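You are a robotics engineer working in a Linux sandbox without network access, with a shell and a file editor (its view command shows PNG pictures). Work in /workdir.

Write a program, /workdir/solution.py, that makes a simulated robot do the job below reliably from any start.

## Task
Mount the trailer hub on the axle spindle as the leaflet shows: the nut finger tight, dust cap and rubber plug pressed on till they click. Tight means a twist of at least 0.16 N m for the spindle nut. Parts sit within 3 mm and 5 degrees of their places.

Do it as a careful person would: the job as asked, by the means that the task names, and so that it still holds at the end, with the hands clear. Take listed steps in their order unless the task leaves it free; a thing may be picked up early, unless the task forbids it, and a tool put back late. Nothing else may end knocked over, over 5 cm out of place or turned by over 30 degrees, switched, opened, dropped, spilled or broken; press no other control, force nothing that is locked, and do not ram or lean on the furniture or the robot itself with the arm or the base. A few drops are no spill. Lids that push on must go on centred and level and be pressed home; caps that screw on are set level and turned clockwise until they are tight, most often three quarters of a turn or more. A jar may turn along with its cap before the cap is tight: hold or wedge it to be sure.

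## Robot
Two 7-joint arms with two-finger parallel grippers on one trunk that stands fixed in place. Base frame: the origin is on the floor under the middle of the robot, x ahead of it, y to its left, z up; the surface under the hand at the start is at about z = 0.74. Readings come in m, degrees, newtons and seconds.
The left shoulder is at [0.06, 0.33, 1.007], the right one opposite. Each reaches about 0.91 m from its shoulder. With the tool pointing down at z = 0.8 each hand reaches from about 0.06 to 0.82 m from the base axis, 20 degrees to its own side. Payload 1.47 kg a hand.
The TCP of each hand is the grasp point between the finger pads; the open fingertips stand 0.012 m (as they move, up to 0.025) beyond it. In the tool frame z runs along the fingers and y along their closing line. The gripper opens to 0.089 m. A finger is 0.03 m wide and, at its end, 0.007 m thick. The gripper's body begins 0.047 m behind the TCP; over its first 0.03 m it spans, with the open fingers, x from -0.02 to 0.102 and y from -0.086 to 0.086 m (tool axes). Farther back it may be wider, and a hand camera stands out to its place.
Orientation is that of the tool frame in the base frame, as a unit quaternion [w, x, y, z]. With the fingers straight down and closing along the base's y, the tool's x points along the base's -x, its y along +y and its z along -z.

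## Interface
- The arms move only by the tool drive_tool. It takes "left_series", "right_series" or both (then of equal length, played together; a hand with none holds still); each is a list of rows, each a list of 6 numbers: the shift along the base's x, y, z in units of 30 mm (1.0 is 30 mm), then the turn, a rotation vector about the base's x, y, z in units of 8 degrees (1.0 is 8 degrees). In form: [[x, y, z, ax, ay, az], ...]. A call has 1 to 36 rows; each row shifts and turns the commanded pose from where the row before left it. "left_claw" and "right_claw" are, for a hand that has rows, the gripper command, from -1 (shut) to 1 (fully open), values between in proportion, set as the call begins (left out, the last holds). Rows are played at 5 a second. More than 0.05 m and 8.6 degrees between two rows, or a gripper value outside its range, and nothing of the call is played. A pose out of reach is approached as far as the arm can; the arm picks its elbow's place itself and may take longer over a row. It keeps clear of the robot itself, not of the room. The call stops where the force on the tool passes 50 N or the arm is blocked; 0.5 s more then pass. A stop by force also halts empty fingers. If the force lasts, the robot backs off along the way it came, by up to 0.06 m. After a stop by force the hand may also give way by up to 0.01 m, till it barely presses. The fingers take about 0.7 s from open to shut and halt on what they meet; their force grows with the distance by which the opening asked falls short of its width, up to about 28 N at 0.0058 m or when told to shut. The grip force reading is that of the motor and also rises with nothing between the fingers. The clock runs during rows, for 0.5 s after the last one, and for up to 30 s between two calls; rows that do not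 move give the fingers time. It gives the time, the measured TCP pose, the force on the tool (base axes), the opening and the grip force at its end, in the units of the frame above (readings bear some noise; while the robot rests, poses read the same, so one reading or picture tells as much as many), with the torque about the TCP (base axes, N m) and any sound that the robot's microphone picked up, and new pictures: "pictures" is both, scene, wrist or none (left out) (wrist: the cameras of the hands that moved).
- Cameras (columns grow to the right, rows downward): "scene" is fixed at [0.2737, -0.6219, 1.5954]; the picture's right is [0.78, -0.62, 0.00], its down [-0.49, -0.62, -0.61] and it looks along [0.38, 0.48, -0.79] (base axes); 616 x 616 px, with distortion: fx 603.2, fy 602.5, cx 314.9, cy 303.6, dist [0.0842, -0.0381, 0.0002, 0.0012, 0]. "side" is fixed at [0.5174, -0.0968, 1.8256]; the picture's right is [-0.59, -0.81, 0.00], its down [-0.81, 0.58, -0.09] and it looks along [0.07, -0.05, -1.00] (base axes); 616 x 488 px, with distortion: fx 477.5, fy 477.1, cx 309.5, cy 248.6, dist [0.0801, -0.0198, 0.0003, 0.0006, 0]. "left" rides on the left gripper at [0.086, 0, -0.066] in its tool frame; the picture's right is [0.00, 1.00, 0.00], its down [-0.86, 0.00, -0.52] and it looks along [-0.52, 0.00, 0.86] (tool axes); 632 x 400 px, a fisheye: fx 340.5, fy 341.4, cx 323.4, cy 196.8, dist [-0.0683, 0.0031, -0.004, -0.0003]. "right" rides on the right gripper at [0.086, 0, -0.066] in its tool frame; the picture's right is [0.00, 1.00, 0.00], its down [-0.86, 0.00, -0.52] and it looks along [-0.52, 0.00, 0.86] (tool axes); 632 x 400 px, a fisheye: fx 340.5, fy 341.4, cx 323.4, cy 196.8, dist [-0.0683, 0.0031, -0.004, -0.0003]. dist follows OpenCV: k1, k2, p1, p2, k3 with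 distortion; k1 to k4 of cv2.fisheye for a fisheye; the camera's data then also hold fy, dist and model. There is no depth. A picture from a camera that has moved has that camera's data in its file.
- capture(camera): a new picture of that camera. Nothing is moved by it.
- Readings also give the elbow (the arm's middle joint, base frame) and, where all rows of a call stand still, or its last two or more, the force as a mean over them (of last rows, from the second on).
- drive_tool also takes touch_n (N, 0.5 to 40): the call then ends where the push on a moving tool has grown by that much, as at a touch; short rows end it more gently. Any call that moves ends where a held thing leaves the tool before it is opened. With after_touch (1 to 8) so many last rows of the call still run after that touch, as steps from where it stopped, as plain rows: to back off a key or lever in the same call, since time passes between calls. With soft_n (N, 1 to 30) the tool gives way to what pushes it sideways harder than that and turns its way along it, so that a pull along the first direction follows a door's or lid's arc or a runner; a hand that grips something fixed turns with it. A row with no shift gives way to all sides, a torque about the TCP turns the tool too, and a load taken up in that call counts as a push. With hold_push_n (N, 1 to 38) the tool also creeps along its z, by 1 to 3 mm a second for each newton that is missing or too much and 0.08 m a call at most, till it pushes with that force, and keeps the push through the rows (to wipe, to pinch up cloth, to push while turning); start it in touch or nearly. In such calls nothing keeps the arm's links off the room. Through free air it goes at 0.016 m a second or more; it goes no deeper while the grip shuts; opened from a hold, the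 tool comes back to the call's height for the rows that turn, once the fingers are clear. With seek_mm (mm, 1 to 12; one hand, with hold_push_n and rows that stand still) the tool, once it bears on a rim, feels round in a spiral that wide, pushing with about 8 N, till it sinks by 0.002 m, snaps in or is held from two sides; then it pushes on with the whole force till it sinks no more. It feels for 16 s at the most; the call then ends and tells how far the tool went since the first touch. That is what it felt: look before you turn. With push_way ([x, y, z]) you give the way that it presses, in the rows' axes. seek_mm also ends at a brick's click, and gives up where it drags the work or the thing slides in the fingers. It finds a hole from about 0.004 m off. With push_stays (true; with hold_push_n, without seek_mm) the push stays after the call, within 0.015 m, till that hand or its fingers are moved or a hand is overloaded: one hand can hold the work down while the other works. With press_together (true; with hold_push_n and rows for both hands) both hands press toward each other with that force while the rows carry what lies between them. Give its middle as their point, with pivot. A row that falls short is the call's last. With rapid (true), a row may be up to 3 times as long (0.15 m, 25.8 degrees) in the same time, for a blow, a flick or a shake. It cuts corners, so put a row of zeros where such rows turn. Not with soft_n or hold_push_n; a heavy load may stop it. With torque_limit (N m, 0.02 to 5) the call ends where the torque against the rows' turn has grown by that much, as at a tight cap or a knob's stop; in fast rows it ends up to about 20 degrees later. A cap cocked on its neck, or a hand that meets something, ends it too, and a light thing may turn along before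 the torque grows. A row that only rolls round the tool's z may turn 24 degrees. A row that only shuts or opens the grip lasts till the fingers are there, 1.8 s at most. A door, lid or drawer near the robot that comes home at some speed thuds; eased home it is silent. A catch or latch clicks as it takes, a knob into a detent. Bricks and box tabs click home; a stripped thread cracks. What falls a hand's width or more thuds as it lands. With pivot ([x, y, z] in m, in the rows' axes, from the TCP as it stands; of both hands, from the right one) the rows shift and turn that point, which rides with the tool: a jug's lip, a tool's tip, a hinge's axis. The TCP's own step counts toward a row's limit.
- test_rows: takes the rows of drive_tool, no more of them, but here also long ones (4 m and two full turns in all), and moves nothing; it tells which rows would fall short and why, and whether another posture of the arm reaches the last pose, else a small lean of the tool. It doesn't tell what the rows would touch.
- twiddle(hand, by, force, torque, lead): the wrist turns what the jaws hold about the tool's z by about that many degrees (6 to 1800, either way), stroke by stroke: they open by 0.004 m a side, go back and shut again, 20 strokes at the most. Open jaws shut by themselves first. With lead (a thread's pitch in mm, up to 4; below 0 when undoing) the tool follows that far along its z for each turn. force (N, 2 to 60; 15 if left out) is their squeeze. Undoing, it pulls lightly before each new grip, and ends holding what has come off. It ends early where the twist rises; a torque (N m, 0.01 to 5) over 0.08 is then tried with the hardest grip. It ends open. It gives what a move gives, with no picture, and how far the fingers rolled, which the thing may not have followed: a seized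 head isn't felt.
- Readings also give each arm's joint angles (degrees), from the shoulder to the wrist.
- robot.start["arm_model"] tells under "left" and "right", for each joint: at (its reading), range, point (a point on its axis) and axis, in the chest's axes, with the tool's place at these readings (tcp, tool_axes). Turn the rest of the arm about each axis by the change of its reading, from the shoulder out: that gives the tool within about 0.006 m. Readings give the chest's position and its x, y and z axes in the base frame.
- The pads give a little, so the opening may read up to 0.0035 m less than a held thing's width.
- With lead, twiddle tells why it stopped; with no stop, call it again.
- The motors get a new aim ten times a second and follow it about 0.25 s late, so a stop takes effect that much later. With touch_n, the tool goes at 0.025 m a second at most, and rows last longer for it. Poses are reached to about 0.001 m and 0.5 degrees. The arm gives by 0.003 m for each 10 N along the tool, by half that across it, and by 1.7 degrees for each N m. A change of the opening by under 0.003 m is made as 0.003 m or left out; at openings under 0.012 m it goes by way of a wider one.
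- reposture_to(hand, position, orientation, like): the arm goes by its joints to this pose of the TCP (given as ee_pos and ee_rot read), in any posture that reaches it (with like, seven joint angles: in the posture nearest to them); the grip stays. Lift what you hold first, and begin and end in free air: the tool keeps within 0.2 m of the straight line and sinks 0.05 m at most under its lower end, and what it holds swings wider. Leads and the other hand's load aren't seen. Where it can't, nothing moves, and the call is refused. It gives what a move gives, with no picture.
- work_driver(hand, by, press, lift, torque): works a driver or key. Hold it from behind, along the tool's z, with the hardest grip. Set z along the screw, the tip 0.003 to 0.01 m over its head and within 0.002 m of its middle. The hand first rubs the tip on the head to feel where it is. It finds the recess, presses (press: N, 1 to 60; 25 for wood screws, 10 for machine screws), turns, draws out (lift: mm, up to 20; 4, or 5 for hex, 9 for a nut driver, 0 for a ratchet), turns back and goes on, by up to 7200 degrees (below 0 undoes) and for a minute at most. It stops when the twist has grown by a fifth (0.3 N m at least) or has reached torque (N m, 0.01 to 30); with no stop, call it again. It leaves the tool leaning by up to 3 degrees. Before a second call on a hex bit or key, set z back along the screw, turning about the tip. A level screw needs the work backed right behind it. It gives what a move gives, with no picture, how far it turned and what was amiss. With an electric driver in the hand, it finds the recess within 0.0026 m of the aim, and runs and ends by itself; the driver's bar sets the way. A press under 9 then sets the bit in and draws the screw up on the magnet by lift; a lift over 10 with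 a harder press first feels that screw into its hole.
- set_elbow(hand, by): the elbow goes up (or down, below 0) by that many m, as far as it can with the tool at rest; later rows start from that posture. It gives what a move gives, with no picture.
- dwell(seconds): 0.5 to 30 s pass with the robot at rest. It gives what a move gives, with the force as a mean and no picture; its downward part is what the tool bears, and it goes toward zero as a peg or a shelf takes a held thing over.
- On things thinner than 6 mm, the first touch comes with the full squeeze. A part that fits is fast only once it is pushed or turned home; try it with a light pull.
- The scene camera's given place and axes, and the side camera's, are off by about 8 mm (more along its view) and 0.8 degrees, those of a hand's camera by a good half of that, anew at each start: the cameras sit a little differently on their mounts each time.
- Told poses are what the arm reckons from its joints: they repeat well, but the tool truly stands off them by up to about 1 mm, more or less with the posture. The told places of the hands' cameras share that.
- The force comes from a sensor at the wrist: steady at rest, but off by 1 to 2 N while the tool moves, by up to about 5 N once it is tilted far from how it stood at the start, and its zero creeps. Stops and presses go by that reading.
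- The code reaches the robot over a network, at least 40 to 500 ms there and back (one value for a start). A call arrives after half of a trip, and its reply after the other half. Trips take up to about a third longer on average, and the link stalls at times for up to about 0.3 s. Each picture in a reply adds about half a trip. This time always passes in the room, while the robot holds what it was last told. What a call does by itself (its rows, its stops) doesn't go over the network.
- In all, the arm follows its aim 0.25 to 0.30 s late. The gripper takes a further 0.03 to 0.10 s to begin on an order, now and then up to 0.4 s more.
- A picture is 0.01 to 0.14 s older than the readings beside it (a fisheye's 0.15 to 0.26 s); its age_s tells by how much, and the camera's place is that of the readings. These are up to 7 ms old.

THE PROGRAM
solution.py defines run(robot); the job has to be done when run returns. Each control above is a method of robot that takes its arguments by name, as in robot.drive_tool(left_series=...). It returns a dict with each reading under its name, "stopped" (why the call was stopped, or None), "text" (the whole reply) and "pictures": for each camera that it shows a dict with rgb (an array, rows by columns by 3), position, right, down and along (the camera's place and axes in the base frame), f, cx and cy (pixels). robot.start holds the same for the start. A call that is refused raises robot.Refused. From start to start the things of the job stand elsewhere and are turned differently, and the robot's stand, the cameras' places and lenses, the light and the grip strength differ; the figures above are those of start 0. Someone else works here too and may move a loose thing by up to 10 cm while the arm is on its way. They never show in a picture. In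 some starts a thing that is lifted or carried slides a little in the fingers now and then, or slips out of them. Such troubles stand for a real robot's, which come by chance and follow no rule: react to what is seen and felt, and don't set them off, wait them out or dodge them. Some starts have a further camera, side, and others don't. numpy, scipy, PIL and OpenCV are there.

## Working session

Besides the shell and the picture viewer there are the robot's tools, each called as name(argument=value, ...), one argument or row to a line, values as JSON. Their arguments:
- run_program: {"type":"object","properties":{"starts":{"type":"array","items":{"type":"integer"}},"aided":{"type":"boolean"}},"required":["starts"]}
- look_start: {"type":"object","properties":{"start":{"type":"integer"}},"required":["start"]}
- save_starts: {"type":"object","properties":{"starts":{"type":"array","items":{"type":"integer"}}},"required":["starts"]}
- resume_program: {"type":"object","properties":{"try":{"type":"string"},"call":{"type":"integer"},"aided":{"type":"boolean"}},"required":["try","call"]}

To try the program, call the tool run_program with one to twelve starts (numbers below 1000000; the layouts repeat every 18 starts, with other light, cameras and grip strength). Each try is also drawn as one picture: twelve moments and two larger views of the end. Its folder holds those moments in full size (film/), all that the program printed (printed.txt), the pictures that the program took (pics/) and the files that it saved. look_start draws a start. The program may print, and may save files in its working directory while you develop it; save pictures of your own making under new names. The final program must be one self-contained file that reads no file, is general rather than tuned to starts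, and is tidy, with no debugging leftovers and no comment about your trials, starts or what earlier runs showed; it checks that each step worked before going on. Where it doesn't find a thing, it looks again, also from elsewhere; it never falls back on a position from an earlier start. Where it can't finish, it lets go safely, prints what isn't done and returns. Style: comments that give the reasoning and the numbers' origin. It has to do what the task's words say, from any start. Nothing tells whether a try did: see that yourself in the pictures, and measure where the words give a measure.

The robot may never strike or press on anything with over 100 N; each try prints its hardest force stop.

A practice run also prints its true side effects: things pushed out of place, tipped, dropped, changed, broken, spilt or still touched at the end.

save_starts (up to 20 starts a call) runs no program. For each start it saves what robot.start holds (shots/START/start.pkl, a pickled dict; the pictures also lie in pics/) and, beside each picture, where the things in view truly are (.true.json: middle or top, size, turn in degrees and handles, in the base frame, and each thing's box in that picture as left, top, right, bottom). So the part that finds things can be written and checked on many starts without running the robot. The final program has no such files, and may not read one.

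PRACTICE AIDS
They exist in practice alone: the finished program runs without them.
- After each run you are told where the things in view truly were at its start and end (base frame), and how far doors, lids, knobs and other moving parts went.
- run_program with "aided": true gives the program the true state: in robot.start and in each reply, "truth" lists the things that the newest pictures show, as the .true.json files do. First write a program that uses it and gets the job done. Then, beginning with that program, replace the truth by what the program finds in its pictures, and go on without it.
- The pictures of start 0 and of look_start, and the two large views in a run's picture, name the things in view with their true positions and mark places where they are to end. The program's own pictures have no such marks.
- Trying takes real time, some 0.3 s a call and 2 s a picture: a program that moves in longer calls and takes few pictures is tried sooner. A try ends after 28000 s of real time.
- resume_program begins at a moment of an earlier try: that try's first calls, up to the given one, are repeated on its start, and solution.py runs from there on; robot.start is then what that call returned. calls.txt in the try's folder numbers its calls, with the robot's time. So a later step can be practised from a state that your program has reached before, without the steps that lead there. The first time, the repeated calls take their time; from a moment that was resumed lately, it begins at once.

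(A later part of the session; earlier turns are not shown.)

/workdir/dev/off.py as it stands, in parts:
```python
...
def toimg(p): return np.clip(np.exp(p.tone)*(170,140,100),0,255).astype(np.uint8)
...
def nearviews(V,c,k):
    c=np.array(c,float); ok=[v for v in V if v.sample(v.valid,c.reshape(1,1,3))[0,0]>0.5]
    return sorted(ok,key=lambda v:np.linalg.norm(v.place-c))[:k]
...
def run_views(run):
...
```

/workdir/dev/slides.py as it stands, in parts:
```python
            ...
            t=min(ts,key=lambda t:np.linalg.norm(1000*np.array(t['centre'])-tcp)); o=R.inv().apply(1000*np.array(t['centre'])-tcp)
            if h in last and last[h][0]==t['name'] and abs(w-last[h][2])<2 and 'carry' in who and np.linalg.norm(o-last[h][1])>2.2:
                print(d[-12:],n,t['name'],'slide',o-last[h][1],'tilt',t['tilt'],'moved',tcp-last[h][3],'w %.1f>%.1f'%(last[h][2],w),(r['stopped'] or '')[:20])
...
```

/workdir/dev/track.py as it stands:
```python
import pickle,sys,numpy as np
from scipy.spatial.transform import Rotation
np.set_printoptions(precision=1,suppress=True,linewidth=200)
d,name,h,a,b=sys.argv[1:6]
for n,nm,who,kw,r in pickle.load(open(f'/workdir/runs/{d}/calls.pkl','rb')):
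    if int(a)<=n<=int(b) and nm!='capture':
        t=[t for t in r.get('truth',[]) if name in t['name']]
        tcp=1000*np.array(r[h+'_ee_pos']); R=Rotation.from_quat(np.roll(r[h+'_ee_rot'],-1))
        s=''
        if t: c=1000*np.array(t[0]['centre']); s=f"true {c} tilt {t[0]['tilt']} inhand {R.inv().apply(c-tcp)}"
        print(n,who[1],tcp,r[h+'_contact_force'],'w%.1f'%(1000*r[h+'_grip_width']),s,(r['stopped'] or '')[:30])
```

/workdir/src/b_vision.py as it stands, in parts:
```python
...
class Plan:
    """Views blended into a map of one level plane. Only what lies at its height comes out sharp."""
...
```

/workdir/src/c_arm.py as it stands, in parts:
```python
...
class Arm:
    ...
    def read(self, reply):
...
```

```bash
cd /workdir; sed -n '/choose nut right/,/inspect nut/p' runs/020_start141/log.txt | cut -c1-130 | head -22;  python3 dev/track.py 020_start141 "spindle nut" right 275 290 | cut -c1-140 | sed 's/ play//;s/\[[^]]*, [^]]*\]//'; cat > /tmp/a.py <<'E'
note=lambda *a:0
exec(open('/workdir/dev/off.py').read())
calls,W,get=run_views('020_start141')
ks=[k for k in W if 270<k<299]; print(ks)
cv2.imwrite('v/a.png',np.hstack([get(k).rgb[110:370,210:440] for k in ks])[...,::-1])
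E
python3 /tmp/a.py
```

```text
273 choose nut right [399.5  119.5  768.86 -41.58   0.  ]
277 traced [400.   118.   739.87] [400.52 118.49 740.11] 0.92 err [-1.4 -0.8 -0.6] t0
285 held nut 27.20 19.10 [-6.2  -1.08  0.01] 0.60 err [-7.7 -0.6  0.7] t0
290 free 6.90 -1.23 0.93
290 held nut 27.20 19.80 [13.47  1.64 -6.94] 0.93 err [ 5.4  0.7 -6.4] t0
294 settled [  0.5    0.28 155.45]
295 lowered [  0.74   0.6  155.46] [ 0.2 -0.6  0.1]
296 free 1.02 0.22 0.88
296 held nut 27.20 19.70 [-0.32  0.4   0.  ] 0.90 err [ 5.5  1.  -7. ] t1
297 lowered [ -0.01  -0.38 155.4 ] [-0.1 -0.8  0.3]
298 free 1.14 0.06 0.92
298 held nut 27.20 19.60 [ 0.46 -0.14 -0.  ] 0.87 err [ 5.8  1.3 -6. ] t0
   299 [play<put_on] the right tool went since the first touch: [0.004, 0.0035, -0.0135] / stopped in row 10 (right hand): it sank
301 lowered [  5.31   4.21 142.04] [ 0.1 -0.6 -0.2]
302 free -2.35 -0.40 0.87
302 held nut 27.20 16.50 [-2.88  0.01  2.36] 0.87 err [ 3.1  1.2 -4.2] t0
   304 [tighten<put_on] fingers rolled: 720.0 / strokes: 5
304 twiddle [  0.97   2.06 136.75] None
   306 [tighten<put_on] fingers rolled: 720.0 / strokes: 6
306 twiddle [  0.34   1.41 130.35] None
   308 [tighten<put_on] fingers rolled: 720.0 / strokes: 6
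308 twiddle [  0.44   1.77 127.76] None
276 [399.6 117.7 798.4]  w44.8 true [400. 120. 747.] tilt 0 inhand [ 1.3  2.3 51.4] 
278 [400.8 118.3 797.5]  w44.8 true [400. 120. 747.] tilt 0 inhand [ 1.9  0.6 50.5] 
279 [400.1 119.6 795.4]  w44.8 true [400. 120. 747.] tilt 0 inhand [ 0.5  0.1 48.4] 
280 [400.4 118.1 791.2]  w44.8 true [400. 120. 747.] tilt 0 inhand [ 1.7  1.  44.2] 
281 [400.4 118.1 789.3]  w44.8 true [400. 120. 747.] tilt 0 inhand [ 1.7  1.  42.3] 
282 [400.5 118.3 785.4]  w44.8 true [400. 120. 747.] tilt 0 inhand [ 1.6  0.8 38.4] 
283 [400.6 118.4 769. ]  w44.8 true [400. 120. 747.] tilt 0 inhand [ 1.6  0.7 22. ] 
284 [400.5 118.2 768.9]  w27.2 true [399. 119. 748.] tilt 0 inhand [ 1.7 -0.5 20.9] 
286 [400.4 118.3 824.5]  w27.2 true [398. 119. 803.] tilt 1 inhand [ 2.3 -1.  21.5] 
287 [435.4  88.4 825.4]  w27.2 true [435.  90. 804.] tilt 1 inhand [ 1.5  0.1 21.4] 
288 [436.2  88.5 933. ]  w27.2 true [436.  90. 912.] tilt 1 inhand [ 1.4  0.2 21. ] 
289 [515.5  21.6 933. ]  w27.2 true [517.  23. 912.] tilt 0 inhand [ 2.1 -0.1 21. ] 
[271, 273, 275, 277, 285, 290, 296, 298]
```

View /workdir/v/a.png

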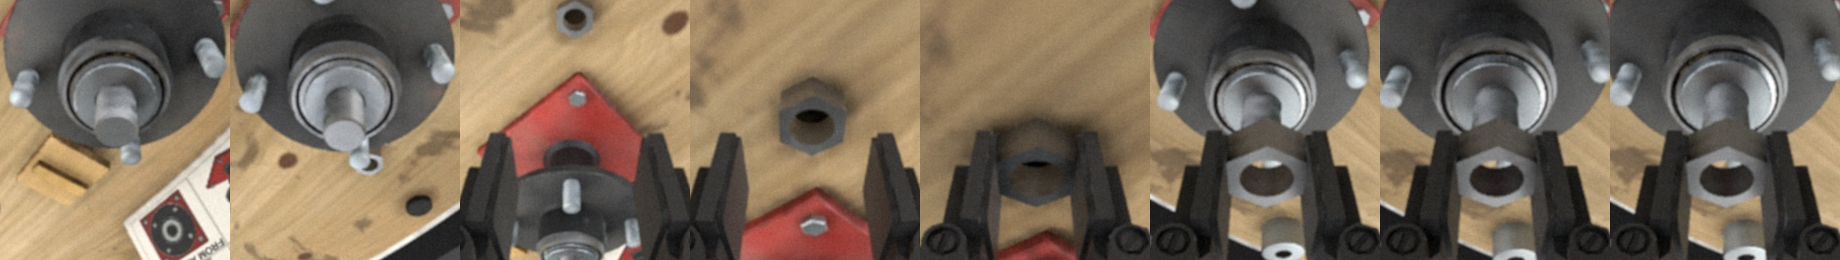

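```bash
cd /workdir; sed -i "s/ and 'carry' in who and/ and r[h+'_grasp_force']>3 and not any(k in kw for k in ('touch_n','hold_push_n')) and w<60 and (t['tilt']>3 or/; s/np.linalg.norm(o-last\[h\]\[1\])>2.2:/np.linalg.norm(o-last[h][1])>2.5):/" dev/slides.py; python3 dev/slides.py 012 013 015 016 017 019 020 | cut -c1-140 | head -20; cat > /tmp/a.py <<'E'
note=lambda *a:0
exec(open('/workdir/dev/off.py').read())
calls,W,get=run_views('020_start140')
S=[get(k) for k in sorted(W) if 225<k<330 and ('sweep' in W[k][2] or 'examine' in W[k][2])]
c=np.array([519,-163,740.]); S=nearviews(S,c,8); ims=[]
for z in (12,21):
    im=toimg(Plan(S,c,64,740+z,0.25)); im=cv2.warpAffine(im,cv2.getRotationMatrix2D((256,256),10,1),(512,512))
    for k in range(16,512,40): cv2.line(im,(k,250),(k,262),(0,0,255)); cv2.line(im,(250,k),(262,k),(0,0,255))
    ims.append(im)
cv2.imwrite('v/a.png',np.hstack(ims)[...,::-1])
E
python3 /tmp/a.py
```

```text
015_start120 156 small bearing slide [-0.8 -1.1  1.6] tilt 5 moved [127.7 315.2  -0.4] w 43.6>43.2 
015_start120 158 small bearing slide [ 0.4  0.  -0.8] tilt 5 moved [-1.4  0.  -3.8] w 43.2>43.2 
015_start120 159 small bearing slide [-0.1  0.3  0.6] tilt 5 moved [-0.9 -0.7 -4.4] w 43.2>43.2 
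015_start120 160 small bearing slide [-0.3  0.5 -0.3] tilt 5 moved [ 0.2  0.5 -2.3] w 43.2>43.2 
016_start126 159 trailer hub slide [-1.9 -0.1  3.8] tilt 0 moved [ -86.9 -107.9   -0.9] w 55.6>55.6 
016_start126 213 small bearing slide [0.7 0.  0.5] tilt 4 moved [-113.6   72.1   -1.5] w 43.2>43.2 
016_start126 215 small bearing slide [-0.3 -0.   0.8] tilt 4 moved [ 0.3  0.1 -3.2] w 43.2>43.2 
016_start126 216 small bearing slide [-0.1  0.7 -0.1] tilt 4 moved [-2.1 -0.3 -3.1] w 43.2>43.2 
016_start126 217 small bearing slide [ 0.4 -0.7  0.2] tilt 4 moved [ 1.9  0.2 -3.8] w 43.2>43.2 
016_start126 392 grease plug slide [ 1.2 -1.  -3.6] tilt 0 moved [-0.7 -1.4 -3.6] w 0.0>0.0 
016_start126 394 grease plug slide [ 0.1 -0.1 -3.4] tilt 0 moved [-0.1 -0.1 -3.4] w 0.0>0.0 
016_start126 402 grease plug slide [2.1 1.2 2.1] tilt 0 moved [-2.2  0.3  2.1] w 0.0>0.0 
016_start127 463 grease plug slide [-0.6  0.6  0.3] tilt 4 moved [ 0.3 -0.2  0.3] w 31.3>31.3 
016_start127 465 grease plug slide [ 0.1 -0.4 -0.2] tilt 4 moved [ 0.2 -0.6 15.8] w 31.3>31.3 
016_start127 466 grease plug slide [ 0.  -0.1  0.2] tilt 4 moved [-273.1 -462.2   98.2] w 31.3>31.3 
016_start129 361 grease plug slide [-0.3  0.3 -0.9] tilt 11 moved [ 0.1  0.4 -0.9] w 0.0>0.0 
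016_start129 362 grease plug slide [-1.  -0.4 -1.9] tilt 11 moved [ 1.   0.2 -1.9] w 0.0>0.0 
016_start129 363 grease plug slide [ 1.3  0.5 -5.3] tilt 11 moved [-1.3 -0.2 -5.3] w 0.0>0.0 
016_start129 366 grease plug slide [0.2 0.  0.8] tilt 10 moved [-0.2 -0.1 -0.2] w 0.0>0.0 
016_start129 367 grease plug slide [ 0.1 -0.3 -0.1] tilt 10 moved [-0.1 -0.4 -0.1] w 0.0>0.0 
```

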